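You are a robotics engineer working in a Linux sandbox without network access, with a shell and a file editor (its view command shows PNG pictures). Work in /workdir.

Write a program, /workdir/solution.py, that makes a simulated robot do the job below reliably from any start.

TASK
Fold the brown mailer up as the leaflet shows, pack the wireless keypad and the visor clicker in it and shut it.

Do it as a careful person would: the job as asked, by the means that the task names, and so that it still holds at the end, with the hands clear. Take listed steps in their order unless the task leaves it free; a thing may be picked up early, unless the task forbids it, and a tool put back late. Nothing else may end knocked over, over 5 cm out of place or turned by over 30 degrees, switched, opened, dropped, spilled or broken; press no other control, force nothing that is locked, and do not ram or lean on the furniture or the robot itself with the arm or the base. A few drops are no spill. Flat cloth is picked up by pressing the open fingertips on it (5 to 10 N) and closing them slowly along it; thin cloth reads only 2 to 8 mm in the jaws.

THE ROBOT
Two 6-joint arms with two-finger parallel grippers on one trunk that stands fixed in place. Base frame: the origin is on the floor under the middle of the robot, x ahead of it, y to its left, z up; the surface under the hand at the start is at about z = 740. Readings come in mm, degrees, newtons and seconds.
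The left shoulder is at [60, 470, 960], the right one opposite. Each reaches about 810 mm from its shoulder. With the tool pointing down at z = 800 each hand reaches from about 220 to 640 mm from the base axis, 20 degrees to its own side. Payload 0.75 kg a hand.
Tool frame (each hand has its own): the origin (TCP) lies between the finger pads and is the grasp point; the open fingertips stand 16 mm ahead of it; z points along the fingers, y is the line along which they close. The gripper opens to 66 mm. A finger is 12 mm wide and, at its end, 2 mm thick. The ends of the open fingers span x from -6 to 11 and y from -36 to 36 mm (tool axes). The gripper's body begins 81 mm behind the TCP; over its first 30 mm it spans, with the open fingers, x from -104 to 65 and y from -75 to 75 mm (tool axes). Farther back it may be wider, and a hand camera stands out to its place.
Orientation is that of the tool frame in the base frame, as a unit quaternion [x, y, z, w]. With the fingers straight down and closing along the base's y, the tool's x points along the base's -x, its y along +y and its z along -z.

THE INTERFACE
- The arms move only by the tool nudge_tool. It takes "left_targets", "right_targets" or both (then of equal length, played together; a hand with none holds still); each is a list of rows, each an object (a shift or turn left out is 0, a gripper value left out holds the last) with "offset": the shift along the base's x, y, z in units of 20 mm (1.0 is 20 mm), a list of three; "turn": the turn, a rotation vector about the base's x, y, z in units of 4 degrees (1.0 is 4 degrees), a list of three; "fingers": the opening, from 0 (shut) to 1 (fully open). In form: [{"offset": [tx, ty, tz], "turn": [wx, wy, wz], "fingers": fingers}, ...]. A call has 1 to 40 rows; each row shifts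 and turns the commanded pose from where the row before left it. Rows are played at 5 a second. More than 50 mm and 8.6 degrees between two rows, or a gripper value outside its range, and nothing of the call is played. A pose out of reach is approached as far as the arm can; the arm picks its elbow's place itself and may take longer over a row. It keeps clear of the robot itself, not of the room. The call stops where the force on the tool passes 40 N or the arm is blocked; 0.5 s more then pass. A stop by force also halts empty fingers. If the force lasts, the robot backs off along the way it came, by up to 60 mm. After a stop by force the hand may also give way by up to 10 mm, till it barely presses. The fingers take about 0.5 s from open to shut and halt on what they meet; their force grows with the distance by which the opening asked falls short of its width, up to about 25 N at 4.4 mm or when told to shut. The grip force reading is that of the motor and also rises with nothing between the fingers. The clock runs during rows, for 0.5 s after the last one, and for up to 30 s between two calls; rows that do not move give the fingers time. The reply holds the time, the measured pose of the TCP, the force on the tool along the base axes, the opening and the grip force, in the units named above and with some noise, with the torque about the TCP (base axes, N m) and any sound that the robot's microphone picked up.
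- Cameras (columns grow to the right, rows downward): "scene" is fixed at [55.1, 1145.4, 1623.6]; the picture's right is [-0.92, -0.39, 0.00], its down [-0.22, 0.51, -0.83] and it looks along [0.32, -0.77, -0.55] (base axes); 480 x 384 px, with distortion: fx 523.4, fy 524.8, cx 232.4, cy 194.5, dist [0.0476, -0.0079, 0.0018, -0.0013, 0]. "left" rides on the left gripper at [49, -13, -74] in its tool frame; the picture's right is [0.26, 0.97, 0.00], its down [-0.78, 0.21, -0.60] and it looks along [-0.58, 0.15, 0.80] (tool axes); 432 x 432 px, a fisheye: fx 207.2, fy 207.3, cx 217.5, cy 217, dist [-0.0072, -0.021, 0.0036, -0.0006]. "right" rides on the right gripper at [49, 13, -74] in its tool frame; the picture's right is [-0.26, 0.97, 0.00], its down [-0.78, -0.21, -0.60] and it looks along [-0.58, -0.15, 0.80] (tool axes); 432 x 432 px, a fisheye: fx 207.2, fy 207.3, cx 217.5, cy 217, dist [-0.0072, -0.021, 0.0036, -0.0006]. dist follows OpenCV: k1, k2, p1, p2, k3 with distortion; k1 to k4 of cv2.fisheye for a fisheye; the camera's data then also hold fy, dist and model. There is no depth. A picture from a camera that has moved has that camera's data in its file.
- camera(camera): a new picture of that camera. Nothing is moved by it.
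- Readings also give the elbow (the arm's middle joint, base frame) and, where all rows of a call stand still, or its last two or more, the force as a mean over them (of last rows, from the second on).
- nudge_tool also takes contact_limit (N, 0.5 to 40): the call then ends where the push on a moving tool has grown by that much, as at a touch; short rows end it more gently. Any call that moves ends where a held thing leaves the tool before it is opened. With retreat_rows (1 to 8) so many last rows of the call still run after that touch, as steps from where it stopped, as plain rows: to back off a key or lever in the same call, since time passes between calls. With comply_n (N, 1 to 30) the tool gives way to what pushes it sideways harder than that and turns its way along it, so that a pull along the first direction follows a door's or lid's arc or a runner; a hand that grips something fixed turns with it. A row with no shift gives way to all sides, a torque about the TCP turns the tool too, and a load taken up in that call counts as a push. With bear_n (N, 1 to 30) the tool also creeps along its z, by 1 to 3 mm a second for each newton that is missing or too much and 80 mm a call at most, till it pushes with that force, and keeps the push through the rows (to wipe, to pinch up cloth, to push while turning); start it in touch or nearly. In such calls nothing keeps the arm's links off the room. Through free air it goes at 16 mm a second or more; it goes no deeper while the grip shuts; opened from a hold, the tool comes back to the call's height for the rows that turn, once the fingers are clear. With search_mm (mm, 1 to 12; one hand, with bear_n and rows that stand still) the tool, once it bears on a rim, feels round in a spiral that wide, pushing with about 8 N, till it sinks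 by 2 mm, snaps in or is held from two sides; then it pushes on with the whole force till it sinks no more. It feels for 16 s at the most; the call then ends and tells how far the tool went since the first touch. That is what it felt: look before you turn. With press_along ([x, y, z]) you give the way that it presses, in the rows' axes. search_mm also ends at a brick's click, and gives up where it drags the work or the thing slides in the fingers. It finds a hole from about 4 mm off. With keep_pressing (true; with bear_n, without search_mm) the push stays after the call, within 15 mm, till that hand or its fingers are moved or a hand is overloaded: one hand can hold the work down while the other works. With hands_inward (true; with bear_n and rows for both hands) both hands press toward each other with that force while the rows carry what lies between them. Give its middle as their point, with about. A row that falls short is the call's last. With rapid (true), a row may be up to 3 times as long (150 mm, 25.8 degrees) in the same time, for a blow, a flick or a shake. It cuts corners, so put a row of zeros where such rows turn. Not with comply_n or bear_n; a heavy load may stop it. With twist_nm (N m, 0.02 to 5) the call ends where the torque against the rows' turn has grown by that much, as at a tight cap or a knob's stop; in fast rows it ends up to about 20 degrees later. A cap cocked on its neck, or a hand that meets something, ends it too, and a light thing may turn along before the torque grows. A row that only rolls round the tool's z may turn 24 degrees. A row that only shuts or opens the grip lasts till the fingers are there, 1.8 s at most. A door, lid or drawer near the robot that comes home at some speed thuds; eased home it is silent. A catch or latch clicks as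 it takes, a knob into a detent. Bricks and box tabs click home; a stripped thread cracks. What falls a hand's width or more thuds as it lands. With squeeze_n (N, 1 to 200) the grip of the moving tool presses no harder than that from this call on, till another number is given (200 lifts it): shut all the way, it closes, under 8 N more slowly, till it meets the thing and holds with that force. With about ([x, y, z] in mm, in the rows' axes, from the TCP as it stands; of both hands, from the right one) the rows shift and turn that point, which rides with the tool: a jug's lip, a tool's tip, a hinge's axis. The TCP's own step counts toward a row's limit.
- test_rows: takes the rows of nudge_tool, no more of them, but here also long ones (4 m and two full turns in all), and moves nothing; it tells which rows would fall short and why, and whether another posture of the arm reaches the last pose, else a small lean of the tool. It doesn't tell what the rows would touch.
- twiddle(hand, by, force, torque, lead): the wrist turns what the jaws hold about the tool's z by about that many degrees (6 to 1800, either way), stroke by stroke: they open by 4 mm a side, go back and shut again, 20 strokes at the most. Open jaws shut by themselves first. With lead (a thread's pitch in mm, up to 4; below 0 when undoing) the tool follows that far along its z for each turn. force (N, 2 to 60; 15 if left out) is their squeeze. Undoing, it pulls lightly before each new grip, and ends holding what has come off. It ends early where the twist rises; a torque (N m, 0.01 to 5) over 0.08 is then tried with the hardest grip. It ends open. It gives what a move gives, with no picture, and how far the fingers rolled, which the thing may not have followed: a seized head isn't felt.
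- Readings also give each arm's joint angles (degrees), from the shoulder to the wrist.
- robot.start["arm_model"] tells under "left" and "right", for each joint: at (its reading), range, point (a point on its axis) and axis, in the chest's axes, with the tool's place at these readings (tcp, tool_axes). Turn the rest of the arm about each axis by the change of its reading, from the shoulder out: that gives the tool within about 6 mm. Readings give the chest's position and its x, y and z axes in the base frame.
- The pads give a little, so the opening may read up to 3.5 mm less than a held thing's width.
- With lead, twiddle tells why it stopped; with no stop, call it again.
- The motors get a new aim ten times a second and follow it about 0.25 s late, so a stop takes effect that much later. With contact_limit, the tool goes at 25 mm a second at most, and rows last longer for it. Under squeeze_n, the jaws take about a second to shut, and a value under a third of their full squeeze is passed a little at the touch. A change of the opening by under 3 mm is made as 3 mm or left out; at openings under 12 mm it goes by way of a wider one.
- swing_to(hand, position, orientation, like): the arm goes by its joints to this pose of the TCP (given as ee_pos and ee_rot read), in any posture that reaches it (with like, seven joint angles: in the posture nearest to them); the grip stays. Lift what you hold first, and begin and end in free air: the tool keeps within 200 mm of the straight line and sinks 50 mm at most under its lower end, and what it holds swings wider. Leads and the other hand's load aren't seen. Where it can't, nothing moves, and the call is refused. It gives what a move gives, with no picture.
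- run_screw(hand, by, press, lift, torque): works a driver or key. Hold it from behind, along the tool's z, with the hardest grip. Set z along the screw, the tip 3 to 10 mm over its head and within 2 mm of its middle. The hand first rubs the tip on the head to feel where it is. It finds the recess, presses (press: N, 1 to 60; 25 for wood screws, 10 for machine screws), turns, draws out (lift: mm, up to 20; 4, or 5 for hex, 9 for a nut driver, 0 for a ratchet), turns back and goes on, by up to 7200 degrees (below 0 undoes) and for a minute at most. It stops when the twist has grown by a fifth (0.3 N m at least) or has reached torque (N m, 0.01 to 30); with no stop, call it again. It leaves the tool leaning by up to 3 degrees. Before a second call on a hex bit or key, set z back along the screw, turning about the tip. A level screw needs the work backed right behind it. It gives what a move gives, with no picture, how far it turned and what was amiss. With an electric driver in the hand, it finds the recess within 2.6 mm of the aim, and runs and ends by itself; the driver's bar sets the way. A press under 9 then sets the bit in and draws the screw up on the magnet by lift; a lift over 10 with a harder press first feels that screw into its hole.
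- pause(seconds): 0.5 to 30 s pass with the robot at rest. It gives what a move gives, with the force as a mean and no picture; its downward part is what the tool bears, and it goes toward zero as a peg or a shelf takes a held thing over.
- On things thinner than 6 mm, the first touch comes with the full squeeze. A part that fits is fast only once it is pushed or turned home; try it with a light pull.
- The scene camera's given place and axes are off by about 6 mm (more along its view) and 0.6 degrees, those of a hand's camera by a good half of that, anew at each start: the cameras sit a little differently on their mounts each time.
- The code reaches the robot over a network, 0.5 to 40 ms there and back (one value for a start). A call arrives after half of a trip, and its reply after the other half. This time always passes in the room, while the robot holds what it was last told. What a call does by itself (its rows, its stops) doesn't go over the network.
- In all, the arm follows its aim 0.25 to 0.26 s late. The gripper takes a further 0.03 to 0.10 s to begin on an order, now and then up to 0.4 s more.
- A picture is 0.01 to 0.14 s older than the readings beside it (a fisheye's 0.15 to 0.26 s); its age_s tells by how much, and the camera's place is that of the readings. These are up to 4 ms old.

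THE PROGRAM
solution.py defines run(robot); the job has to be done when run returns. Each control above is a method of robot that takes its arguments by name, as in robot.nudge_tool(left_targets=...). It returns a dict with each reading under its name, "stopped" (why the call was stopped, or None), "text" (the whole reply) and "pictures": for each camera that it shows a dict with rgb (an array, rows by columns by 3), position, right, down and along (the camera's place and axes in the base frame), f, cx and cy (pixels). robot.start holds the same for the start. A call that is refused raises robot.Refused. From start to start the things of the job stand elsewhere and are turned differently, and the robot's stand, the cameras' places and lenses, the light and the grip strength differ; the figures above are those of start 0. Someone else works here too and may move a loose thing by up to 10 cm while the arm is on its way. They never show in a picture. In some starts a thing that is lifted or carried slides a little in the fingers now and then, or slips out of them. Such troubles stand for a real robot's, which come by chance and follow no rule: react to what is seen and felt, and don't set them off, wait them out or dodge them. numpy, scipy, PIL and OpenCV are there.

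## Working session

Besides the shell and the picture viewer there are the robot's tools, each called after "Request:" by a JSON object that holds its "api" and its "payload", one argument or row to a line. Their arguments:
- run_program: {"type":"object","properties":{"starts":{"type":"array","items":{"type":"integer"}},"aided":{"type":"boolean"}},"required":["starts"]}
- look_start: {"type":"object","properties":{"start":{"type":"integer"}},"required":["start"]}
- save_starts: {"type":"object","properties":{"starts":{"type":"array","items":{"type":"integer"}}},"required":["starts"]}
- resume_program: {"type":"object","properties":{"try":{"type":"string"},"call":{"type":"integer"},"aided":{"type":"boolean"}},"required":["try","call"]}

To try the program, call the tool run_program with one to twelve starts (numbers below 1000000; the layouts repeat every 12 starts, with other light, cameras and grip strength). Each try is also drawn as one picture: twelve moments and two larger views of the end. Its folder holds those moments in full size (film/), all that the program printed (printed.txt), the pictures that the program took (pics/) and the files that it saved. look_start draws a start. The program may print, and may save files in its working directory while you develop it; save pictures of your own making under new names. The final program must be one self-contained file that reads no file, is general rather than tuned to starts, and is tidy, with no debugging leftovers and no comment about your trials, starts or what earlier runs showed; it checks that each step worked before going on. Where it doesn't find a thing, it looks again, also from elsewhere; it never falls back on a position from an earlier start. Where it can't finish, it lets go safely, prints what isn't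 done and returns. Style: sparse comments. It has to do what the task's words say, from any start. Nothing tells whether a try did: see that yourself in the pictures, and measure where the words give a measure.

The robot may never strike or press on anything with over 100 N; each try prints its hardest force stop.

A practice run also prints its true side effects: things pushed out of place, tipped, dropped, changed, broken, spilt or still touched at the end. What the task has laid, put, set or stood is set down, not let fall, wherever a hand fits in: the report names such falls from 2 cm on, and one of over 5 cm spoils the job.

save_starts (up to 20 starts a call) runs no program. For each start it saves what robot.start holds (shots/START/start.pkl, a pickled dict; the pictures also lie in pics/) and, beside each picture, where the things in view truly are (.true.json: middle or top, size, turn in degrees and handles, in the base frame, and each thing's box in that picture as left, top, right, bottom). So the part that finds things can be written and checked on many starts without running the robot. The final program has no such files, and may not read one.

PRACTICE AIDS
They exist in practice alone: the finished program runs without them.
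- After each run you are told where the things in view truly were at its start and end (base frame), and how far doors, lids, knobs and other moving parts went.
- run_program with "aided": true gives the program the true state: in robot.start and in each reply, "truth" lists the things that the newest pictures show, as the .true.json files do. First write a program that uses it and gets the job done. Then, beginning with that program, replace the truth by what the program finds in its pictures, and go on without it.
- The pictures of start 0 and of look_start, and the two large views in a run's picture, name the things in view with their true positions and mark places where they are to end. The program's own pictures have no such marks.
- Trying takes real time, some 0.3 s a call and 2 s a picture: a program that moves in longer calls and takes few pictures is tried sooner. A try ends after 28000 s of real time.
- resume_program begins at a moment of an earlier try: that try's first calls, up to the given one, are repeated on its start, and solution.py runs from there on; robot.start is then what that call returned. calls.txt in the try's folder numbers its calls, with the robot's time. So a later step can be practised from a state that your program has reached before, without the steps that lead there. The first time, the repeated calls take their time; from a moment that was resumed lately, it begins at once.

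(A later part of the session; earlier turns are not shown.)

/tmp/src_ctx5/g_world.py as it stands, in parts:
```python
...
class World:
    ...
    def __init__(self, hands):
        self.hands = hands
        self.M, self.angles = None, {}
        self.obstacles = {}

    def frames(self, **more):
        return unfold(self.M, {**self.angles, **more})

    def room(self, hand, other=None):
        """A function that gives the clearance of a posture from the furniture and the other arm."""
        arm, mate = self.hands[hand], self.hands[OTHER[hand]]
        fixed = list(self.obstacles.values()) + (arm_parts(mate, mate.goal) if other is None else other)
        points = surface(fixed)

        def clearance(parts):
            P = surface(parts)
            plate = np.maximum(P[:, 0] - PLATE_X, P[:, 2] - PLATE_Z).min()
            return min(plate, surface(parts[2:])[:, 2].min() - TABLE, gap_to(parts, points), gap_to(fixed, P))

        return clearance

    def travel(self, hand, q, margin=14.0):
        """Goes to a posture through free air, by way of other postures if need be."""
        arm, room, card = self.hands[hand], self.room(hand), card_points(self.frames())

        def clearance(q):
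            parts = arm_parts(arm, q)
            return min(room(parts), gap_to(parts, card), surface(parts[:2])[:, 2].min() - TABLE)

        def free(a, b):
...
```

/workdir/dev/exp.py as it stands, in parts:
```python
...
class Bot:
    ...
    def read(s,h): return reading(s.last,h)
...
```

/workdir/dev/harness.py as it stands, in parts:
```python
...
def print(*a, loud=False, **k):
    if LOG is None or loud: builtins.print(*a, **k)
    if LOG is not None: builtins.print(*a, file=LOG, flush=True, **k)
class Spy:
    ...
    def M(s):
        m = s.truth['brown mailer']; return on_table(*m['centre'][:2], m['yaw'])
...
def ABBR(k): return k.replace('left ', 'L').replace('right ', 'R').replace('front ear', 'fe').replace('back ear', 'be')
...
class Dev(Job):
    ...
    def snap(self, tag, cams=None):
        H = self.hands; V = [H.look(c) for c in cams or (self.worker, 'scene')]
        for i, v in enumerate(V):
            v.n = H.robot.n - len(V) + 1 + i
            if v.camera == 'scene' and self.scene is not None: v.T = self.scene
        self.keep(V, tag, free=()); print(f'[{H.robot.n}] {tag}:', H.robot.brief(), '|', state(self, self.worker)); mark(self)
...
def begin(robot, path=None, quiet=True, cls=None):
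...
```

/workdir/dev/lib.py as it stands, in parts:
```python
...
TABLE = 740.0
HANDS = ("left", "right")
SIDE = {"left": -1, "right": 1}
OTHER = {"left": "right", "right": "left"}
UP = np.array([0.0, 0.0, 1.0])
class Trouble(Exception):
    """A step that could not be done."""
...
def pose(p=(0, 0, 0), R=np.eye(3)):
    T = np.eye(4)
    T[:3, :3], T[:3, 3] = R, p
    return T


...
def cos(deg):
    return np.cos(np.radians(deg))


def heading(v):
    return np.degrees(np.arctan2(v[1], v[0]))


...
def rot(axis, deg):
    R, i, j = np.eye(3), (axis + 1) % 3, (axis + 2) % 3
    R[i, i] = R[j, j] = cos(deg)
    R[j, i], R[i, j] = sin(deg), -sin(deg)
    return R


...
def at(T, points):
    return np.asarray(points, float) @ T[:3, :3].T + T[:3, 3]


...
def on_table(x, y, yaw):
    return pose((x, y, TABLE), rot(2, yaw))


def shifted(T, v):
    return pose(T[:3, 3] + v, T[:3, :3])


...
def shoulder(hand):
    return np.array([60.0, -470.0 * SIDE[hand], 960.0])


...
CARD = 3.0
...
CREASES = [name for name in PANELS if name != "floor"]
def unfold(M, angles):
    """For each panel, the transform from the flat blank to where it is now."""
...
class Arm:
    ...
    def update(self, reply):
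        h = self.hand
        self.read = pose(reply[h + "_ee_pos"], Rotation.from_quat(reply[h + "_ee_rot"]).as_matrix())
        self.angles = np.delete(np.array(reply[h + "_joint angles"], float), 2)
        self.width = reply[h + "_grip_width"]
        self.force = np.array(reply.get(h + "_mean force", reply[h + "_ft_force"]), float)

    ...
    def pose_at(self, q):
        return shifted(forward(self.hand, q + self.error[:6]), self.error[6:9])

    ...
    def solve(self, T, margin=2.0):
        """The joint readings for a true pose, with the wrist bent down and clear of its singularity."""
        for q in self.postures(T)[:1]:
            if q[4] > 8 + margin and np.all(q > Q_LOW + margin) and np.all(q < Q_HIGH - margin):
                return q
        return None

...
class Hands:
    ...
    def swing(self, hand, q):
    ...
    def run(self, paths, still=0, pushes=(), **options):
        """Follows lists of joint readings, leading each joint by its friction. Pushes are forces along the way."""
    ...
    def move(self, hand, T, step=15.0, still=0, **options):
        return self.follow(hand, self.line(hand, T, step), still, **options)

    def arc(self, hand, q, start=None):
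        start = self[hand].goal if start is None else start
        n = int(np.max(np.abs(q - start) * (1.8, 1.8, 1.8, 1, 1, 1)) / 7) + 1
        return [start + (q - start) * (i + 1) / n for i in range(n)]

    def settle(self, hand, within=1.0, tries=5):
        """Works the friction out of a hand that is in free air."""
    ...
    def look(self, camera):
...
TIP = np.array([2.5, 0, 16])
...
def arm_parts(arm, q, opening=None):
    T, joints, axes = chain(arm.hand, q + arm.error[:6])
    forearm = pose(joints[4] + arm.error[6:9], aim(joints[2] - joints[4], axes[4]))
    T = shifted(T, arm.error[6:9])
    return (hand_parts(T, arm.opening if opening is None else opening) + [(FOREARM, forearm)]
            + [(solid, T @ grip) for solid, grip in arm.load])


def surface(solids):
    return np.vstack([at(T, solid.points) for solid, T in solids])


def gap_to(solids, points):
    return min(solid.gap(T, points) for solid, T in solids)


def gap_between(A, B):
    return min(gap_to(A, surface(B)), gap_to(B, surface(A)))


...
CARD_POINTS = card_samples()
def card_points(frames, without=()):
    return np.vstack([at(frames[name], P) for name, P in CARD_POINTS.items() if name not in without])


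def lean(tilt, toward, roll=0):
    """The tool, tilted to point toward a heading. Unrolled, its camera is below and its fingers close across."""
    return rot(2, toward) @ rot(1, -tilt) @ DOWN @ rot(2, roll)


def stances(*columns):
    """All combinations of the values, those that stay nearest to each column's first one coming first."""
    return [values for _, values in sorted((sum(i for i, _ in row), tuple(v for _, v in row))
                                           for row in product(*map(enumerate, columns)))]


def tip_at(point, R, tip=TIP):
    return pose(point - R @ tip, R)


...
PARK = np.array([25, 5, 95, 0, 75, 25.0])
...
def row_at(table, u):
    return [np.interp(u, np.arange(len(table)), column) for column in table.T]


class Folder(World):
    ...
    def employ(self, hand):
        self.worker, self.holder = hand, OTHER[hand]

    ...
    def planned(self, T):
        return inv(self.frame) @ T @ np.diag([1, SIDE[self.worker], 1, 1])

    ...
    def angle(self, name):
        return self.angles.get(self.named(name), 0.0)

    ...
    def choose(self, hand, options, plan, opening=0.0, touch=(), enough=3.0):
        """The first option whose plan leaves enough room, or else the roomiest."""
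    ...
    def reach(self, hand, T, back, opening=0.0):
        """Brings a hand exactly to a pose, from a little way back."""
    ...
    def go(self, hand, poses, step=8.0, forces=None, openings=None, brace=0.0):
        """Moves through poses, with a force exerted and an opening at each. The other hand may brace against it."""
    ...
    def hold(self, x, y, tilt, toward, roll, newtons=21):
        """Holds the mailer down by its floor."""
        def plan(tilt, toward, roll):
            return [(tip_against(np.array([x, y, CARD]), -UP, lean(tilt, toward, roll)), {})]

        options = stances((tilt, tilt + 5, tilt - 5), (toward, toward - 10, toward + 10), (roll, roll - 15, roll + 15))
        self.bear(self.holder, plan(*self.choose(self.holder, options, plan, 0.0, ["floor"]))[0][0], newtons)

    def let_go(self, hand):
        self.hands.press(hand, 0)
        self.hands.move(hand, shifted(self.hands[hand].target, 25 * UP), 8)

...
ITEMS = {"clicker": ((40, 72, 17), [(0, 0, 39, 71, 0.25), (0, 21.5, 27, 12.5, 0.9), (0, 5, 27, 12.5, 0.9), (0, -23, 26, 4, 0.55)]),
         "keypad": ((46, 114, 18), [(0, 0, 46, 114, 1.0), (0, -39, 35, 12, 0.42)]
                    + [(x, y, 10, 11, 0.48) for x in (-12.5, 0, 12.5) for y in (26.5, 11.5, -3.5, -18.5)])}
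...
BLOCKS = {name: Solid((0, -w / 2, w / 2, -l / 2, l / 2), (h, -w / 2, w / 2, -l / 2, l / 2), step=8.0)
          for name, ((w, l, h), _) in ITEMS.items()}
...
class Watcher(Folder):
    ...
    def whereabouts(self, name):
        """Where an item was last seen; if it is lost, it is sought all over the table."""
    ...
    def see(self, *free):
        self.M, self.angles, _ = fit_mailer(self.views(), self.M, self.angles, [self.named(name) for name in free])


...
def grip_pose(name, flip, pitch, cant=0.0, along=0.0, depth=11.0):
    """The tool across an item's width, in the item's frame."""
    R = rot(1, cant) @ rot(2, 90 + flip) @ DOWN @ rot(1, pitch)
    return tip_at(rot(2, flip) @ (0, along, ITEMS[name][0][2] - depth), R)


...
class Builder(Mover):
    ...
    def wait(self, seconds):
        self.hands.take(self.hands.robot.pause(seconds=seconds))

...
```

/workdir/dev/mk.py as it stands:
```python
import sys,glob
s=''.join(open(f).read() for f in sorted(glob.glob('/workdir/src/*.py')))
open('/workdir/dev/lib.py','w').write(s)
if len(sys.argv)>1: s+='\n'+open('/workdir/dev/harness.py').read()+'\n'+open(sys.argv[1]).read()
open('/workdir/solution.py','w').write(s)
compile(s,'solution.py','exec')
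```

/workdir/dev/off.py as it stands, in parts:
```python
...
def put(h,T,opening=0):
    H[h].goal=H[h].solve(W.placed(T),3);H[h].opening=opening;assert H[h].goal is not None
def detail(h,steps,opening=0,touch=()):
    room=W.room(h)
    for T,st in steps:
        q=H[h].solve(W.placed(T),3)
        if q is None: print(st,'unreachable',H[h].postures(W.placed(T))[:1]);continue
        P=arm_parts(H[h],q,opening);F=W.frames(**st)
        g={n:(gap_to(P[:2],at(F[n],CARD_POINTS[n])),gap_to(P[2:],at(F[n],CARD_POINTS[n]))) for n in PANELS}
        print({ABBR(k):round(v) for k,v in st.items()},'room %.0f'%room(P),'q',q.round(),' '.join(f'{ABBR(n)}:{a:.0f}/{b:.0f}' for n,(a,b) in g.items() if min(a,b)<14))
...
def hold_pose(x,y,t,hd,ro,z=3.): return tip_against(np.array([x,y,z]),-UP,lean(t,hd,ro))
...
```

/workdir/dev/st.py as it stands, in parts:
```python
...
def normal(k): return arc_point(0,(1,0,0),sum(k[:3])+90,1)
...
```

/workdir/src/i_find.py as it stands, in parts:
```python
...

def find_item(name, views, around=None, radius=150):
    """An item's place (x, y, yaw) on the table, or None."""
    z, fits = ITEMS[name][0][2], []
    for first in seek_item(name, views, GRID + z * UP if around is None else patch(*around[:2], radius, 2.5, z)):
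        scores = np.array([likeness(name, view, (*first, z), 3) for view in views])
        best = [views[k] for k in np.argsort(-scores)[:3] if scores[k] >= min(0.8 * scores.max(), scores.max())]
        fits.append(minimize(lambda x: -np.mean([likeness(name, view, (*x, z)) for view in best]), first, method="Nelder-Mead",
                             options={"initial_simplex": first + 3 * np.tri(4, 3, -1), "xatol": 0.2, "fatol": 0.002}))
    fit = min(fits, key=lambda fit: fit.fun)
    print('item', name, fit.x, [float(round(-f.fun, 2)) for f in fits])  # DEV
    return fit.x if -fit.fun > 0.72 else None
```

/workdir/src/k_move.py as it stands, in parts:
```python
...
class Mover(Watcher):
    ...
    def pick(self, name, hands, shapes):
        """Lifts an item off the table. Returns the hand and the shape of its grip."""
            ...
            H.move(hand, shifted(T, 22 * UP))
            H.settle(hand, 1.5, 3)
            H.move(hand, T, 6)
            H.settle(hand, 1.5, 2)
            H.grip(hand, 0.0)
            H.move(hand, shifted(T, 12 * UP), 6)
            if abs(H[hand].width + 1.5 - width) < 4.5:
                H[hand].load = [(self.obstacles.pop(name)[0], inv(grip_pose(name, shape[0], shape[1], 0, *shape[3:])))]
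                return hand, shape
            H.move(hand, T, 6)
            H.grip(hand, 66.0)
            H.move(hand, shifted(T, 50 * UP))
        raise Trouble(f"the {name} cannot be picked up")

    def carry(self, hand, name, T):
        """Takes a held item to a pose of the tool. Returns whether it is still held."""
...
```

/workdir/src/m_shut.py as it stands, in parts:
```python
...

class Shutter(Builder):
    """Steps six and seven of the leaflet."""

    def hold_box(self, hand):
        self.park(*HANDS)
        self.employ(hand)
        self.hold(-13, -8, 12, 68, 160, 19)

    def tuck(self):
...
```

Request:
{"api": "resume_program", "payload": {
  "try": "055_start12",
  "call": 711,
  "aided": true
}}

```text
start 12: the program crashed; ended at 1216 s after 82 calls; force stops 0; side effects: none; picture: runs/056_start12/film.png
truly, at the start (base frame, mm): brown mailer middle [348.0, 23.0, 741.0], turned -118.0 degrees; wireless keypad middle [548.0, -341.0, 749.0], turned 74.0 degrees; brown mailer inside top [352.0, 21.0, 743.0], turned -118.0 degrees; visor clicker middle [426.0, 338.0, 748.0], turned -137.0 degrees; brown mailer left outer wall middle [404.0, 128.0, 741.0], turned to -0.0 degrees (shut 90.0, open 0.0); brown mailer left wall top middle [420.0, 158.0, 741.0], turned to 0.0 degrees (shut 90.0, open 0.0); brown mailer left inner wall middle [435.0, 188.0, 741.0], turned to 0.0 degrees (shut 90.0, open 0.0); brown mailer left front ear middle [324.0, 160.0, 741.0], turned to -0.0 degrees (shut 90.0, open 0.0); brown mailer left back ear middle [475.0, 80.0, 741.0], turned to 0.0 degrees (shut 90.0, open 0.0); brown mailer front wall middle [272.0, 64.0, 741.0], turned to 0.0 degrees (shut 90.0, open 0.0); brown mailer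 back wall middle [425.0, -18.0, 741.0], turned to -0.0 degrees (shut 90.0, open 0.0); brown mailer left lid wing middle [548.0, 30.0, 741.0], turned to 0.0 degrees (shut 90.0, open 0.0); brown mailer lid middle [500.0, -58.0, 741.0], turned to -0.0 degrees (shut 90.0, open 0.0); brown mailer right outer wall middle [292.0, -82.0, 741.0], turned to -0.0 degrees (shut 90.0, open 0.0); brown mailer right front ear middle [221.0, -34.0, 741.0], turned to -0.0 degrees (shut 90.0, open 0.0); brown mailer right back ear middle [372.0, -114.0, 741.0], turned to 0.0 degrees (shut 90.0, open 0.0)
truly, at the end (base frame, mm): brown mailer middle [412.0, -43.0, 741.0], turned -94.0 degrees; wireless keypad middle [555.0, -345.0, 749.0], turned 0.0 degrees; brown mailer inside top [416.0, -44.0, 743.0], turned -94.0 degrees; visor clicker middle [426.0, 338.0, 748.0], turned -137.0 degrees; brown mailer front wall middle [355.0, -39.0, 772.0], turned to 89.7 degrees (shut 90.0, open 0.0); brown mailer left inner wall middle [418.0, 38.0, 772.0], turned to 85.6 degrees (shut 90.0, open 0.0); brown mailer left wall top middle [418.0, 42.0, 802.0], turned to 93.7 degrees (shut 90.0, open 0.0); brown mailer left outer wall middle [419.0, 45.0, 772.0], turned to 89.6 degrees (shut 90.0, open 0.0); brown mailer back wall middle [469.0, -48.0, 772.0], turned to 89.3 degrees (shut 90.0, open 0.0); brown mailer left back ear middle [450.0, 39.0, 771.0], turned to 89.5 degrees (shut 90.0, open 0.0); brown mailer right inner wall middle [406.0, -124.0, 772.0], turned to 86.2 degrees (shut 90.0, open 0.0); brown mailer right wall top middle [405.0, -128.0, 802.0], turned to 93.1 degrees (shut 90.0, open 0.0); brown mailer right outer wall middle [405.0, -132.0, 772.0], turned to 89.6 degrees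 (shut 90.0, open 0.0); brown mailer lid middle [471.0, -48.0, 857.0], turned to -1.4 degrees (shut 90.0, open 0.0); brown mailer right back ear middle [437.0, -131.0, 771.0], turned to 89.5 degrees (shut 90.0, open 0.0); brown mailer right lid wing middle [443.0, -121.0, 859.0], turned to 95.5 degrees (shut 90.0, open 0.0)
truly, parts that move: brown mailer left outer wall turns from 90 (shut) to 0 (open) degrees: -0 at the start, -0.1 to 90.4 on the way, 89.6 at the end; brown mailer left wall top turns from 90 (shut) to 0 (open) degrees: 0 at the start, -1.5 to 99.5 on the way, 93.7 at the end; brown mailer left inner wall turns from 90 (shut) to 0 (open) degrees: 0 at the start, -1.6 to 108.5 on the way, 85.6 at the end; brown mailer left front ear turns from 90 (shut) to 0 (open) degrees: -0 at the start, -75.6 to 141.7 on the way, 89.5 at the end; brown mailer left back ear turns from 90 (shut) to 0 (open) degrees: 0 at the start, 0 to 145 on the way, 89.5 at the end; brown mailer front wall turns from 90 (shut) to 0 (open) degrees: 0 at the start, 0 to 160.2 on the way, 89.7 at the end; brown mailer back wall turns from 90 (shut) to 0 (open) degrees: -0 at the start, -0 to 131.3 on the way, 89.3 at the end; brown mailer left lid wing turns from 90 (shut) to 0 (open) degrees: 0 at the start, 0 to 0 on the way, -0 at the end
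/workdir/runs/056_start12
box=406,-35,-95 back=89 front=90 Lbe=90 Lfe=90 Linner=85 Louter=90 Ltop=95 Rbe=90 Rfe=90 Rinner=86 Rwing=-1 Router=90 Rtop=93
[713] start:  | l tip [339.  -21.3 238.3] aim [335.5 -12.3 248.1] F [-2.   5.3 -0.9] w 0.0
{'name': 'brown mailer lid', 'centre': [464.0, -40.0, 857.0], 'moves': 'turns', 'axis': [-0.08, -1.0, 0.0], 'pivot': [463.0, -40.0, 803.0], 'now': 0.2, 'shut_open': [90.0, 0.0], 'call': 713}
MARK held call 725 t 1115 cpu 1
[736] lid back 15: box=412,-43,-95 back=90 Linner=86 lid=-3 | r tip [ 46.4  64.6 148.1] aim [ 50.  70. 150.] F [ 4.2 -6.4  2.2] w 0.0
[739] lid back 30: box=412,-43,-94 back=88 lid=-9 | r tip [ 45.6  78.8 148. ] aim [ 50.  85. 150.] F [ 5.8 -6.8  0.9] w 0.0
[742] released: back=89 lid=-2 | r tip [ 46.4  34.3 152.7] aim [ 50.  40. 150.] F [-4.6  3.7 -3.6] w 0.0
[746] tuck: lid=-1 | unseen ['tuck'] 
  tuck grip 1.8
[760] twisted: Ltop=94 lid=4 tuck=116 | r tip [ 46.3  29.1 161.9] aim [ 47.   33.1 158.5] F [-0.8 -4.9  6.7] w 1.8
[767] tuck: back=90 lid=1 tuck=65 | unseen ['lid'] 
MARK tuck call 767 t 1178 cpu 2
[779] wing: back=91 lid=7 Rwing=43 | r tip [104.5  29.8 110.5] aim [107.2  28.4 111. ] F [-0.5  8.5 -4.6] w 0.0
[782] wing: lid=3 Rwing=104 | r tip [ 72.4  20.3 111.7] aim [ 72.9  15.6 111. ] F [ 0.7  6.6 -5.2] w 0.0
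[785] wing: back=89 lid=-3 Rwing=160 | r tip [ 42.7  41.9 111.8] aim [ 41.   36.1 111. ] F [ 5.3 -4.9  3.7] w 0.0
[790] wing: lid=-1 Rwing=96  
MARK rwing call 790 t 1209 cpu 3
Traceback (most recent call last):
  File "solution.py", line 1932, in run
    W.hold_box('left'); W.see()
    ~~~~~~~~~~^^^^^^^^
  File "solution.py", line 1745, in hold_box
    self.park(*HANDS)
    ~~~~~~~~~^^^^^^^^
  File "solution.py", line 924, in park
    self.travel(hand, PARK)
    ~~~~~~~~~~~^^^^^^^^^^^^
  File "solution.py", line 793, in travel
    raise Trouble(f"the {hand} hand finds no free way")
<run_path>.Trouble: the left hand finds no free way
```

```bash
cd /workdir && cat >> dev/off.py <<'E'
def load(path,cls=None):
    global H,W
    R,H,W=begin(Fake,path,quiet=False,cls=cls);return W
def here(h,opening=None):
    detail(h,[(W.planned(H[h].target),{})],H[h].opening if opening is None else opening)
E
cat > dev/t12.py <<'E'
exec(open('/workdir/dev/off.py').read())
load('/workdir/runs/056_start12/m/790.pkl')
print(W.M[:2,3],W.angles)
here('left');here('right')
T=W.planned(H['left'].target);H['right'].goal=PARK
detail('left',[(shifted(T,z*UP),{}) for z in (0,25,50,75,100,130)])
E
timeout 100 python3 dev/t12.py; tail -5 runs/056_start12/calls.txt
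```

```text
/workdir
[415.1 -42.5] {'left outer': 89.6, 'left top': 93.7, 'left front ear': 89.5, 'left back ear': 89.5, 'front': 89.7, 'back': 89.1, 'right outer': 89.6, 'right front ear': 89.5, 'right back ear': 89.5, 'right top': 93.1, 'right inner': 86.2, 'right wing': 95.5, 'lid': -1.4, 'tuck': 65.2, 'left inner': 85.6, 'left wing': -0.0}
{} room 30 q [  57.   57.   56.   -7.   57. -125.] floor:3/30 front:3/17
{} room 30 q [ 18.  35. 118.  97.  67. -94.] 
{} room 30 q [  57.   57.   56.   -7.   57. -125.] floor:3/30 front:3/17
{} room 30 q [  57.   55.   56.   -6.   60. -126.] 
{} room 30 q [  57.   52.   56.   -6.   63. -126.] 
{} room 30 q [  57.   51.   54.   -6.   66. -126.] tuck:30/-3
{} room 30 q [  57.   49.   52.   -6.   69. -127.] tuck:20/1
{} room 30 q [  57.   48.   49.   -6.   74. -127.] tuck:12/29
789 1209.4 s camera
790 1209.5 s camera
791 1213.6 s nudge_tool
792 1214.7 s nudge_tool
793 1216.0 s nudge_tool
```

```bash
cd /workdir && python3 - <<'E'
import re
s=open('src/g_world.py').read()
a=s.index('    def travel(')
s=s[:a]+'''    def route(self, hand, q, margin):
        """Postures that lead to one through free air, or None. Two trees of them grow till they meet."""
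        arm, room, card = self.hands[hand], self.room(hand), card_points(self.frames())

        def clearance(q):
            parts = arm_parts(arm, q)
            return min(room(parts), gap_to(parts, card), surface(parts[:2])[:, 2].min() - TABLE)

        def apart(a, b):
            return np.abs((b - a) * (9, 9, 7, 3, 4, 2)).sum()

        def free(a, b):
            n = int(apart(a, b) / 14) + 1
            for t in sorted(np.arange(1, n + 1) / n, key=lambda t: (t * 8) % 1):
                p = a + t * (b - a)
                if clearance(p) < min([margin] + [gap - 2 + 0.15 * apart(p, end) for end, gap in ends]):
                    return False
            return True

        def near(q):
            T = arm.pose_at(q)
            way = rng.uniform(0, 90) * UP - rng.uniform(0, 70) * T[:3, 2] + rng.normal(0, min(tries * 1.5, 45), 3)
            return arm.solve(shifted(T, way * rng.choice((0.4, 1))))

        start, rng = arm.goal, np.random.default_rng(0)
        ends = [(end, clearance(end)) for end in (start, q)]
        if free(start, q):
            return [q]
        forth, back = [[start]], [[q]]
        for tries in range(160):
            mine, theirs = (forth, back) if tries % 2 == 0 else (back, forth)
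            branch = mine[rng.integers(len(mine))]
            via = near(branch[-1])
            if via is not None and tries > 12 and rng.random() < 0.4:
                via += rng.random() * (PARK - via) * (1, 1, 1, 1, 1, 0)
            if via is not None and free(branch[-1], via):
                mine.append(branch + [via])
                link = next((other for other in theirs[:1] + theirs[:0:-1][:5] if free(via, other[-1])), None)
                if link:
                    return (mine[-1] + link[::-1] if mine is forth else link + mine[-1][::-1])[1:]
        return None

    def travel(self, hand, q, margin=14.0):
        arm = self.hands[hand]
        route = self.route(hand, q, margin) or self.route(hand, q, 7.0) or self.route(hand, q, 1.0)
        if not route:
            raise Trouble(f"the {hand} hand finds no free way")
        self.hands.run({hand: [p for a, b in zip([arm.goal] + route, route) for p in self.hands.arc(hand, b, a)]})
        if arm.lost:
            self.hands.swing(hand, q)
'''
open('src/g_world.py','w').write(s)
E
python3 dev/mk.py; cat > dev/t12.py <<'E'
exec(open('/workdir/dev/off.py').read())
load('/workdir/runs/056_start12/m/790.pkl')
T=W.planned(H['left'].target);H['right'].goal=PARK
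put('left',shifted(T,25*UP))
for m in (14,7,1):
    t=time.time();r=W.route('left',PARK,m);print(m,r and [(at(W.planned(H['left'].pose_at(q)),TIP)) for q in r],time.time()-t)
E
timeout 100 python3 dev/t12.py
```

```text
/workdir
14 None 2.964505672454834
7 [array([-49.3, -96.5, 122.9]), array([-342. ,  -17.4,  248.1])] 0.7465009689331055
1 [array([-45.6, -39.1,  54.4]), array([-56. , -36.3,  76.5]), array([-44.6, -45.4,  90.4]), array([-342. ,  -17.4,  248.1])] 0.9485349655151367
```

```bash
cd /workdir && cat > dev/t13.py <<'E'
exec(open('/workdir/dev/off.py').read())
W.M=on_table(400,-30,-93);t=time.time()
BOX={n:90. for n in CREASES if not any(k in n for k in ('lid','wing','tuck'))};W.angles=dict(BOX,tuck=65,**{'left wing':96,'right wing':96})
def packed(name,x,y,slant,turned,lift=1.):
    w=ITEMS[name][0][0]
    return pose((x,y-w/2,CARD+lift),rot(0,slant))@pose((0,w/2,0),rot(2,turned))
CP={n:at(F,CARD_POINTS[n]) for n,F in W.frames().items()}
card=card_points(W.frames(),['floor'])
def gaps(h,name,x,y,slant,turned,pitch,along,depth,other=None,show=False):
    P=W.M@packed(name,x,y,slant,turned);G=grip_pose(name,0,pitch,0,along,depth);T=P@G;out=[]
    way=W.M[:3,:3]@rot(0,slant)@UP
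    for d in (0,20,45,75):
        q=H[h].solve(shifted(T,d*way),4)
        if q is None: return -50
        parts=arm_parts(H[h],q,ITEMS[name][0][0]+6)+[(BLOCKS[name],shifted(P,d*way))]
        g=gap_to(parts,card)-1.5
        if other is not None: g=min(g,gap_between(parts,other)+2)
        out.append(min(g,q[4]-5,W.room(h)(parts[:-1])))
        if show: print(d,q.round(),{ABBR(n):(round(gap_to(parts[:2],p)),round(gap_to(parts[2:-1],p)),round(gap_to(parts[-1:],p))) for n,p in CP.items() if gap_to(parts,p)<12},other and round(gap_between(parts,other),1))
    return min(out)
if __name__=='__main__':
  other=[(BLOCKS['clicker'],W.M@on_table(-32,-29,90)@pose((0,0,3-0))@pose((0,0,-TABLE)))]
  for turned in (90,-90):
    for pitch in (0,20,-20):
      sg=-np.sign(turned)
      r=de(lambda v:-gaps('right','keypad',v[0],v[1],v[2],turned,pitch,sg*v[3],v[4],other),[(0,14),(18,30),(18,36),(0,20),(9,12)],maxiter=8,popsize=5,seed=1,polish=False)
      print('keypad',turned,pitch,r.x.round(),round(-r.fun,1),round(time.time()-t))
      if pitch==0: v=r.x;gaps('right','keypad',v[0],v[1],v[2],turned,pitch,sg*v[3],v[4],other,True)
  for turned in (90,-90):
    for pitch in (0,20,-20):
      r=de(lambda v:-gaps('left','clicker',v[0],v[1],v[2],turned,pitch,0,11)+.1*v[2],[(-36,-28),(-15,20),(0,25)],maxiter=8,popsize=5,seed=1,polish=False)
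      print('clicker',turned,pitch,r.x.round(),round(-r.fun+.1*r.x[2],1))
      if pitch==0: v=r.x;gaps('left','clicker',v[0],v[1],v[2],turned,pitch,0,11,None,True)
E
timeout 550 python3 dev/t13.py
```

```text
keypad 90 0 [ 4. 30. 30. 10. 11.] -3.9 2
0 [ 59.  46.  79. -37.  46.  -3.] {'floor': (7, 30, 4), 'front': (-2, 13, 30), 'back': (9, 30, 9), 'lid': (12, 10, 26), 'Rwing': (28, 5, 20)} -0.4
20 [ 60.  44.  81. -37.  48.  -3.] {'front': (1, 30, 30), 'tuck': (30, 7, 30), 'Rwing': (27, 11, 13)} 5.0
45 [ 62.  40.  82. -36.  50.  -4.] {'front': (9, 30, 26), 'tuck': (24, -2, 30), 'Rwing': (27, 21, 12)} 17.6
75 [ 63.  37.  84. -35.  52.  -4.] {'tuck': (20, 3, 30), 'Rwing': (30, 30, 10)} 30.0
keypad 90 20 [11. 30. 30.  5. 12.] -4.8 3
keypad 90 -20 [ 4. 29. 30.  7. 10.] -5.3 5
keypad -90 0 [ 7. 22. 25.  7. 12.] -4.8 6
0 [ 58.  46.  79. -31.  47. 171.] {'floor': (7, 30, 4), 'front': (-3, 18, 30), 'lid': (16, 6, 30)} -0.7
20 [ 59.  43.  80. -30.  48. 171.] {'front': (2, 30, 30), 'tuck': (30, 7, 30)} 2.0
45 [ 60.  40.  82. -29.  51. 171.] {'front': (10, 30, 26), 'tuck': (23, -3, 30), 'Rwing': (28, 28, 9)} 18.7
75 [ 62.  36.  83. -29.  53. 170.] {'tuck': (14, -1, 30), 'Rwing': (30, 30, 7)} 30.0
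keypad -90 20 [ 7. 22. 25. 13.  9.] -6.9 7
keypad -90 -20 [ 5. 25. 28.  4. 10.] -6.3 8
clicker 90 0 [-33.  17.  24.] -4.4
0 [ 60.  51.  68. -26.  50. 162.] {'floor': (7, 30, 4), 'front': (-3, 19, 30), 'lid': (22, 8, 30), 'Lwing': (11, 11, 26)} None
20 [ 60.  48.  70. -26.  52. 162.] {'front': (3, 30, 30), 'tuck': (30, 8, 30), 'Lwing': (10, 17, 19)} None
45 [ 61.  45.  71. -25.  54. 162.] {'front': (11, 30, 26), 'tuck': (26, -3, 30), 'Lwing': (10, 22, 13)} None
75 [ 63.  41.  72. -25.  56. 162.] {'tuck': (17, -2, 30), 'Lwing': (17, 30, 11)} None
clicker 90 20 [-28. -12.  25.] -8.6
clicker 90 -20 [-35.  13.   0.] -50.0
clicker -90 0 [-29.  19.  24.] -4.0
0 [ 60.  53.  65. -26.  52. -18.] {'floor': (6, 30, 4), 'front': (-2, 18, 30), 'lid': (21, 8, 30), 'Lwing': (15, 6, 26)} None
20 [ 61.  50.  67. -26.  53. -18.] {'front': (3, 30, 30), 'tuck': (30, 8, 30), 'Lwing': (13, 12, 18)} None
45 [ 62.  47.  69. -26.  55. -18.] {'front': (11, 30, 26), 'tuck': (25, -2, 30)} None
75 [ 63.  43.  70. -25.  57. -18.] {'tuck': (18, -2, 30), 'Lwing': (20, 30, 10)} None
clicker -90 20 [-35.  13.   0.] -50.0
clicker -90 -20 [-28. -15.  24.] -10.0
```

```bash
cd /workdir && cat > dev/t13.py <<'E'
exec(open('/workdir/dev/off.py').read())
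W.M=on_table(400,-30,-93);t=time.time()
BOX={n:90. for n in CREASES if not any(k in n for k in ('lid','wing','tuck'))};W.angles=dict(BOX)
def packed(name,x,y,slant,turned,lift=3.):
    w=ITEMS[name][0][0]
    return pose((x,y-w/2,CARD+lift),rot(0,slant))@pose((0,w/2,0),rot(2,turned))
CP={n:at(F,CARD_POINTS[n]) for n,F in W.frames().items()}
card=card_points(W.frames(),['floor'])
def gaps(h,name,x,y,slant,turned,pitch,along,depth,other=None,show=False):
    P=W.M@packed(name,x,y,slant,turned);G=grip_pose(name,0,pitch,0,along,depth);T=P@G;out=[]
    way=W.M[:3,:3]@rot(0,slant)@UP
    for d in (0,20,45,75):
        q=H[h].solve(shifted(T,d*way),4)
        if q is None: return -50
        parts=arm_parts(H[h],q,ITEMS[name][0][0]+3)+[(BLOCKS[name],shifted(P,d*way))]
        g=gap_to(parts,card)-1.5
        if other is not None: g=min(g,gap_between(parts,other))
        out.append(min(g,q[4]-5,W.room(h)(parts[:-1])))
        if show and d<30: print(d,q.round(),{ABBR(n):(round(gap_to(parts[:2],p)),round(gap_to(parts[2:-1],p)),round(gap_to(parts[-1:],p))) for n,p in CP.items() if gap_to(parts,p)<12},other and round(gap_between(parts,other),1))
    return min(out)
other=[(BLOCKS['clicker'],W.M@on_table(-36,-32,90)@pose((0,0,3-TABLE)))]
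for turned in (90,-90):
    for pitch in (0,12,-12,24,-24):
      sg=-np.sign(turned)
      r=de(lambda v:-gaps('right','keypad',v[0],v[1],v[2],turned,pitch,sg*v[3],8,other),[(0,12),(18,31),(18,36),(0,20)],maxiter=10,popsize=5,seed=1,polish=False)
      print('keypad',turned,pitch,r.x.round(),round(-r.fun,1),round(time.time()-t))
      if pitch==0: v=r.x;gaps('right','keypad',v[0],v[1],v[2],turned,pitch,sg*v[3],8,other,True)
for turned in (90,-90):
    for pitch in (0,12,-12,24,-24):
      r=de(lambda v:-gaps('left','clicker',-35,v[0],v[1],turned,pitch,0,8)+.1*v[1],[(-15,30),(0,30)],maxiter=8,popsize=5,seed=1,polish=False)
      print('clicker',turned,pitch,r.x.round(),round(-r.fun+.1*r.x[1],1))
      if pitch==0: v=r.x;gaps('left','clicker',-35,v[0],v[1],turned,pitch,0,8,None,True)
E
timeout 550 python3 dev/t13.py
```

```text
keypad 90 0 [ 8. 31. 27. 19.] 2.7 2
0 [ 58.  44.  81. -34.  46.  -7.] {'floor': (12, 30, 5), 'front': (4, 19, 30), 'back': (9, 30, 8), 'lid': (11, 4, 23)} 11.3
20 [ 59.  42.  83. -33.  47.  -7.] {'front': (9, 30, 30), 'lid': (19, 12, 23)} 9.1
keypad 90 12 [ 2. 30. 27. 19.] 2.6 3
keypad 90 -12 [ 4. 31. 27. 13.] 2.3 5
keypad 90 24 [ 9. 30. 28. 18.] 0.9 6
keypad 90 -24 [ 3. 23. 24.  1.] -0.2 7
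keypad -90 0 [ 6. 24. 23.  9.] 2.5 8
0 [ 57.  45.  78. -28.  48. 168.] {'floor': (11, 30, 5), 'front': (4, 23, 30), 'back': (14, 30, 11), 'lid': (15, 4, 27)} 5.9
20 [ 58.  43.  79. -27.  50. 168.] {'front': (10, 30, 30), 'lid': (22, 10, 27)} 5.2
keypad -90 12 [ 8. 28. 25.  8.] 2.3 9
keypad -90 -12 [12. 30. 27.  8.] 2.2 10
keypad -90 24 [ 1. 24. 23.  0.] -0.1 11
keypad -90 -24 [ 9. 28. 26. 11.] 0.5 12
clicker 90 0 [29. 27.] 4.0
0 [ 60.  51.  69. -30.  49. 165.] {'floor': (10, 30, 5), 'front': (5, 17, 30), 'back': (12, 30, 9), 'lid': (15, 6, 28), 'Linner': (17, 30, 10)} None
20 [ 61.  48.  71. -30.  50. 165.] {'front': (10, 30, 30), 'Ltop': (23, 30, 10), 'Linner': (23, 30, 10)} None
clicker 90 12 [30. 28.] 2.8
clicker 90 -12 [27. 26.] 2.2
clicker 90 24 [-13.   2.] -5.3
clicker 90 -24 [0. 0.] -50.0
clicker -90 0 [29. 27.] 4.0
0 [ 60.  51.  67. -30.  50. -15.] {'floor': (10, 30, 5), 'front': (5, 17, 30), 'back': (12, 30, 9), 'lid': (15, 6, 28), 'Linner': (17, 22, 10)} None
20 [ 61.  49.  69. -30.  51. -15.] {'front': (10, 30, 30), 'Ltop': (22, 30, 10), 'Linner': (22, 30, 10)} None
clicker -90 12 [30. 28.] 2.9
clicker -90 -12 [28. 28.] 2.0
clicker -90 24 [0. 0.] -50.0
clicker -90 -24 [-15.   1.] -5.5
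```

```bash
cd /workdir && python3 - <<'E'
s=open('src/i_find.py').read()
s=s.replace('''def find_item(name, views, around=None, radius=150):
    """An item's place (x, y, yaw) on the table, or None."""
    z, fits = ITEMS[name][0][2], []''','''def find_item(name, views, around=None, radius=150, raised=0.0):
    """An item's place (x, y, yaw) on the table, or None."""
    z, fits = ITEMS[name][0][2] + raised, []''')
open('src/i_find.py','w').write(s)
open('src/m_pack.py','w').write('''

# ----------------------------------------------------------------- packing
# The upright lid leaves room for the hand only if it leans to the front and sets an item down toward the back.

# An item's middle, its slant, the height of its lower edge, and how far to the right of its middle it is held.
PACKING = {"clicker": (-36, 10, 18.5, 6, 0), "keypad": (8, 28, 25.5, 3, 12)}


def packing_pose(name, hand):
    (x, y, slant, lift, _), half = PACKING[name], ITEMS[name][0][0] / 2
    return pose((x, y - half, CARD + lift), rot(0, slant)) @ pose((0, half, 0), rot(2, 90 * SIDE[hand]))


class Packer(Builder):
    """Putting the items into the box."""

    def put_in(self, name):
        H, start = self.hands, self.whereabouts(name)
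        hand = min(HANDS, key=lambda h: norm(start[:3, 3] - shoulder(h)))
        along, out = -SIDE[hand] * PACKING[name][4], rot(0, PACKING[name][2]) @ UP
        self.pick(name, [hand], stances((0, 180), (0, 12, -12), (0, 8, -8), (along,), (8.0,)))
        grip = inv(H[hand].load[0][1])
        pitch = heading((-grip[2, 2], grip[2, 0]))
        T = packing_pose(name, hand) @ grip_pose(name, 0, self.last_shape[1], 0, along, 8.0)
        if not self.carry(hand, name, self.M @ shifted(T, 85 * out)):
            return hand
        H.settle(hand, 2.0, 3)
        self.see()
        H.move(hand, self.M @ shifted(T, 22 * out), 8)
        H.settle(hand, 1.0, 3)
        H.move(hand, self.M @ T, 4)
        self.snap('down', [hand, OTHER[hand], 'scene'])  # DEV
        H.grip(hand, ITEMS[name][0][0] + 4.0)
        H[hand].load = []
        H.move(hand, self.M @ shifted(T, 25 * out), 5)
        H.move(hand, self.M @ shifted(T, 85 * out))
        H.grip(hand, 66.0)
        return hand

    def see_inside(self, name, hand):
        self.see()
        place = find_item(name, [self.hands.look(hand)], self.M[:2, 3], 90, CARD)
        return None if place is None else inv(self.M) @ shifted(on_table(*place), CARD * UP)

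    def push_forward(self, hand, place):
        """Shoves the clicker to the front wall with the shut fingers."""
        self.employ(hand)
        x, y = SIDE[hand] * place[0, 3], place[1, 3]

        def behind_it(y, z):
            return tip_at(np.array([x, y, z]), rot(0, np.interp(y, (0, 50), (16, 41))) @ lean(8, 180, 0))

        first = min(y + 38, 49)
        self.reach(hand, behind_it(first, 26), rot(0, 38) @ (0, 0, 60))
        self.go(hand, [behind_it(first, 12.5)] + [behind_it(y, 12.5) for y in np.linspace(first - 8, -5, 6)], 4)
        self.snap('pushed', [hand, OTHER[hand], 'scene'])  # DEV
        self.go(hand, [behind_it(2, 20), behind_it(0, 95)])
''')
s=open('src/k_move.py').read()
s=s.replace("                return hand, shape\n","                self.last_shape = shape\n                return hand, shape\n")
open('src/k_move.py','w').write(s)
s=open('src/m_shut.py').read()
s=s.replace('class Shutter(Builder)','''# The lid's and the tuck's angle, and how far the tool leans from the line that halves their corner.
CLOSE = np.array([(0, 65, 46), (5, 90, 28), (12, 112, 9), (35, 114, 3), (58, 114, 0), (67, 109, 0)], float)


def tip_corner(R):
    return np.array([8.0 if R[2, 0] < 0 else -3.0, 0, 16])


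def corner_pose(lid, tuck, skew, pitch, roll, r=33.0, x=8.0):
    """The pose and opening astride the tuck's crease, with one fingertip on the tuck and the other toward the lid."""
    F, slant = unfold(np.eye(4), {"back": 90, "lid": lid, "tuck": tuck}), rot(0, lid + tuck / 2 - 90 + skew)
    tip, face, R = at(F["tuck"], (x, 227 + r, 0)), F["lid"][:3, 2], slant @ lean(pitch, 180, roll)
    opening = min((F["lid"][:3, 3] - tip) @ face / (slant[:, 1] @ face) + max(112 - tuck - lid / 2, 0) / 2, 66)
    return tip_at(tip + slant[:, 1] * opening / 2, R, tip_corner(R)), opening


def lid_pose(lid, slant, pitch, roll, r, x=8.0):
    """The open hand with its rear fingertip on the lid."""
    R = rot(0, slant) @ lean(pitch, 180, roll)
    tip = at(unfold(np.eye(4), {"back": 90, "lid": lid})["lid"], (x, 117.5 + r, 0))
    return tip_at(tip - rot(0, slant)[:, 1] * 33, R, tip_corner(R))


class Shutter(Packer)''')
s=s.replace("self.hold(-13, -8, 12, 68, 160, 19)","self.hold(SIDE[hand] * 14, -12, 12, 68, 160, 19)")
s+='''
    def shut(self):
        H, hand = self.hands, "right"
        self.employ(hand)
        table = CLOSE.copy()
        table[0, :2] = self.angle("lid"), self.angle("tuck")
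        rows = [row_at(table, u) for u in np.linspace(0, 5, 26)]
        stance = self.choose(hand, stances((20, 30, 12), (0, 180)), lambda *s: [(corner_pose(*row, *s)[0], {"lid": row[0], "tuck": row[1]}) for row in rows[::5]],
                             44.0, ["lid", "tuck"], 0.0)
        poses, openings = zip(*[corner_pose(*row, *stance) for row in rows])
        self.reach(hand, shifted(poses[0], 8 * UP), 20 * UP, 66.0)
        for a, b in ((0, 6), (6, 11), (11, 16), (16, 21), (21, 26)):
            self.go(hand, poses[a:b], 6, None, openings[a:b])
            self.snap('shut', ['left', 'scene'])  # DEV
        lid, slant = rows[-1][0], rows[-1][0] + rows[-1][1] / 2 - 90
        F = unfold(np.eye(4), {"back": 90, "lid": lid})["lid"]
        r = at(inv(F) @ poses[-1], tip_corner(poses[-1][:3, :3]))[1] - 117.5 - openings[-1] / 2 * cos(90 - rows[-1][1] / 2 + 0) * 0
        r = at(inv(F), at(poses[-1], tip_corner(poses[-1][:3, :3])) + rot(0, slant)[:, 1] * openings[-1] / 2)[1] - 117.5
        steps = np.linspace(0.2, 1, 5)
        wide = openings[-1] + steps * (66 - openings[-1])
        self.go(hand, [shifted(lid_pose(lid + 2 * t, slant * (1 - t), *stance, r), rot(0, slant * (1 - t))[:, 1] * (66 - w) / 2) for t, w in zip(steps, wide)], 6, None, wide)
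        self.snap('handed', ['left', 'scene'])  # DEV
        angles = np.linspace(lid + 4, 91, 8)
        self.go(hand, [lid_pose(a, 0, *stance, r) for a in angles], 5, [-8 * UP * (a - lid) / 24 for a in angles])
        self.snap('pressed', ['left', 'scene'])  # DEV
        self.wait(12)
        self.let_go(hand)
        self.snap('let go', ['left', 'scene'])  # DEV
'''
open('src/m_shut.py','w').write(s)
E
python3 dev/mk.py; cat > dev/t12.py <<'E'
exec(open('/workdir/dev/off.py').read())
W.M=on_table(405,-30,-93);t=time.time()
BOX={n:90. for n in CREASES if not any(k in n for k in ('lid','tuck'))};W.angles=dict(BOX)
for st in ((20,0),(20,180),(30,0)):
  print(st)
  for row in CLOSE:
    T,w=corner_pose(*row,*st);print('w %.0f'%w,end=' ');detail('right',[(T,{'lid':row[0],'tuck':row[1]})],w)
  detail('right',[(lid_pose(a,0,*st,76),{'lid':a,'tuck':100}) for a in (70,90)],66)
W.angles.update({'left wing':0,'right wing':0})
W.employ('left')
def behind_it(y, z): return tip_at(np.array([36, y, z]), rot(0, np.interp(y, (0, 50), (16, 41))) @ lean(8, 180, 0))
detail('left',[(behind_it(*p),{}) for p in ((48,26),(48,12),(20,12),(-5,12),(0,95))])
W.employ('right');W.angles['tuck']=65
detail('left',[(hold_pose(14,-12,12,68,160),{})]);detail('left',[(hold_pose(14,-12,20,40,160),{})])
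E
timeout 100 python3 dev/t12.py
```

```text
(20, 0)
w 55 {'lid': 0, 'tuck': 65} room 30 q [ 40.  49.  38.  22.  87. -46.] tuck:3/30
w 46 {'lid': 5, 'tuck': 90} room 30 q [ 41.  45.  49.  23.  81. -47.] lid:10/30 tuck:4/30
w 36 {'lid': 12, 'tuck': 112} room 30 q [ 41.  44.  55.  24.  77. -48.] lid:2/30 tuck:4/30
w 37 {'lid': 35, 'tuck': 114} room 30 q [ 49.  31.  81.  11.  49. -45.] lid:3/30 tuck:4/30
w 38 {'lid': 58, 'tuck': 114} room 30 q [ 58.  28.  98. -24.  26. -14.] lid:3/30 tuck:4/30
w 41 {'lid': 67, 'tuck': 109} room 30 q [ 61.  29. 102. -48.  24.   9.] front:11/30 lid:3/30 tuck:4/30
{'lid': 70, 'tuck': 100} room 30 q [ 51.  32.  87.  16.  45. -46.] lid:2/30
{'lid': 90, 'tuck': 100} room 30 q [ 52.  34.  89.  17.  41. -47.] lid:2/30
(20, 180)
w 55 {'lid': 0, 'tuck': 65} room 30 q [ 39.  48.  41.  22.  86. 134.] tuck:3/30
w 46 {'lid': 5, 'tuck': 90} room 30 q [ 40.  44.  51.  23.  80. 132.] lid:10/30 tuck:4/30
w 36 {'lid': 12, 'tuck': 112} room 30 q [ 41.  43.  57.  24.  76. 131.] lid:2/30 tuck:4/30
w 37 {'lid': 35, 'tuck': 114} room 30 q [ 49.  31.  82.  11.  49. 135.] lid:3/30 tuck:4/30
w 38 {'lid': 58, 'tuck': 114} room 30 q [ 58.  27.  99. -25.  26. 166.] lid:3/30 tuck:4/30
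w 41 {'lid': 67, 'tuck': 109} room 30 q [  61.   28.  103.  -49.   23. -170.] front:11/30 lid:3/30 tuck:4/30
{'lid': 70, 'tuck': 100} room 30 q [ 51.  31.  89.  17.  45. 134.] lid:2/30
{'lid': 90, 'tuck': 100} room 30 q [ 52.  34.  91.  18.  41. 133.] lid:2/30
(30, 0)
w 55 {'lid': 0, 'tuck': 65} room 30 q [ 37.  41.  56.  31.  73. -53.] tuck:3/30
w 46 {'lid': 5, 'tuck': 90} room 30 q [ 38.  39.  63.  32.  68. -55.] lid:10/30 tuck:3/30
w 36 {'lid': 12, 'tuck': 112} room 30 q [ 39.  38.  68.  34.  65. -57.] lid:2/30 tuck:4/30
w 37 {'lid': 35, 'tuck': 114} room 30 q [ 46.  28.  90.  25.  39. -59.] lid:3/30 tuck:4/30
w 38 {'lid': 58, 'tuck': 114} room 30 q [ 55.  25. 105. -14.  11. -26.] lid:3/30 tuck:4/30
w 41 {'lid': np.float64(67.0), 'tuck': np.float64(109.0)} unreachable [array([ 58.3,  26.7, 109.2, -74.3,   9.4,  33.3])]
{'lid': 70, 'tuck': 100} room 30 q [ 49.  29.  96.  33.  35. -62.] lid:3/30
{'lid': 90, 'tuck': 100} room 30 q [ 49.  31.  98.  36.  31. -66.] lid:2/30
{} room 30 q [ 59.  49.  79. -55.  33.   5.] front:30/-9 back:7/30 lid:17/4 Lfe:11/12 Louter:14/9 Ltop:7/9 Linner:7/9 Lwing:25/6
{} room 28 q [ 59.  51.  78. -57.  33.   7.] floor:8/22 front:23/-13 back:6/30 lid:21/5 Lfe:11/3 Louter:14/-1 Ltop:7/-1 Linner:7/-0 Lwing:25/6
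{} room 30 q [ 58.  49.  76. -27.  37. -18.] floor:8/30 front:21/5 lid:30/5 Lfe:10/12 Louter:14/10 Ltop:7/9 Linner:7/10 Lwing:30/6
{} room 30 q [ 57.  48.  74. -12.  43. -30.] floor:9/30 front:10/19 lid:30/9 Lfe:12/22 Louter:14/18 Ltop:8/20 Linner:8/20 Lwing:30/10
{} room 30 q [ 56.  41.  70. -10.  53. -33.] tuck:30/6
{} room 30 q [  60.   60.   50.   -8.   61. -122.] floor:2/30 front:4/18
{} room 30 q [  58.   53.   67.   -2.   41. -154.] floor:2/30 front:-4/15 Louter:30/9 Ltop:30/9 Linner:30/10
```

```bash
cd /workdir && python3 - <<'E'
s=open('src/m_pack.py').read()
a=s.index('        def behind_it')
s=s[:a]+'''        first = min(y + 37, 48)
        self.reach(hand, nudge_pose(x, first, 28), rot(0, 32) @ (0, 0, 60))
        self.go(hand, [nudge_pose(x, first, 12)] + [nudge_pose(x, y, 11) for y in np.linspace(first - 8, -3, 6)], 4)
        self.snap('pushed', [hand, OTHER[hand], 'scene'])  # DEV
        self.go(hand, [nudge_pose(x, 4, 20), nudge_pose(x, 0, 95)])
'''
s=s.replace('''class Packer''','''def nudge_pose(x, y, z):
    """The shut fingers inside the box, turned so that the hand clears both the lid and the front wall."""
    return tip_at(np.array([x, y, z]), lean(np.interp(y, (-20, 50), (6, 35)), 90, 180))


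class Packer''')
open('src/m_pack.py','w').write(s)
s=open('src/g_world.py').read()
s=s.replace("        self.obstacles = {}\n","        self.obstacles = {}\n        self.contents = {}  # the packed items' poses in the mailer's frame\n")
s=s.replace("        points = surface(fixed)\n","        fixed += [(BLOCKS[name], self.M @ place) for name, place in self.contents.items()]\n        points = surface(fixed)\n")
open('src/g_world.py','w').write(s)
E
python3 dev/mk.py; cat > dev/t12.py <<'E'
exec(open('/workdir/dev/off.py').read())
W.M=on_table(405,-30,-93);t=time.time()
BOX={n:90. for n in CREASES if not any(k in n for k in ('lid','tuck','wing'))};W.angles=dict(BOX)
for h in HANDS:
  W.employ(h)
  detail(h,[(nudge_pose(-36*SIDE[h],*p),{}) for p in ((48,28),(48,12),(20,12),(-5,12),(0,95))])
W.contents={'clicker':pose((-36,-30,3),rot(2,90)),'keypad':pose((8,28,3),rot(2,90))}
W.angles['tuck']=65
for h in HANDS:
  W.employ(h)
  for y in (-12,-18): detail(OTHER[h],[(hold_pose(16*SIDE[h],y,12,68,160),{})])
E
timeout 100 python3 dev/t12.py
```

```text
{} room 30 q [ 59.  52.  68. -40.  47. -99.] back:4/30 lid:12/9
{} room 30 q [ 59.  54.  67. -41.  46. -98.] floor:6/30 back:4/30 lid:16/9 Louter:26/11 Ltop:19/10 Linner:19/11
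{} room 30 q [  59.   53.   65.  -24.   51. -111.] floor:9/30
{} room 30 q [  58.   53.   62.  -12.   58. -120.] floor:8/30 front:13/28
{} room 30 q [  58.   46.   60.  -13.   66. -121.] 
{} room 30 q [ 60.  56.  60. -39.  54. -96.] back:4/30 lid:12/9
{} room 30 q [ 60.  58.  60. -39.  53. -95.] floor:6/30 back:4/30 lid:16/9 Louter:26/11 Ltop:19/10 Linner:19/11
{} room 30 q [  60.   57.   58.  -24.   57. -106.] floor:9/30
{} room 30 q [  58.   57.   55.  -12.   63. -113.] floor:8/30 front:13/28
{} room 30 q [  59.   50.   53.  -13.   71. -115.] 
{} room 7 q [  55.   45.   80.  -10.   45. -118.] floor:2/30 front:4/18
{} room 7 q [  56.   45.   81.  -10.   45. -117.] floor:2/30 front:-1/18
{} room 3 q [  60.   61.   49.   -8.   61. -122.] floor:3/30 front:4/18
{} room 3 q [  60.   60.   50.   -8.   60. -121.] floor:2/30 front:-1/16
```

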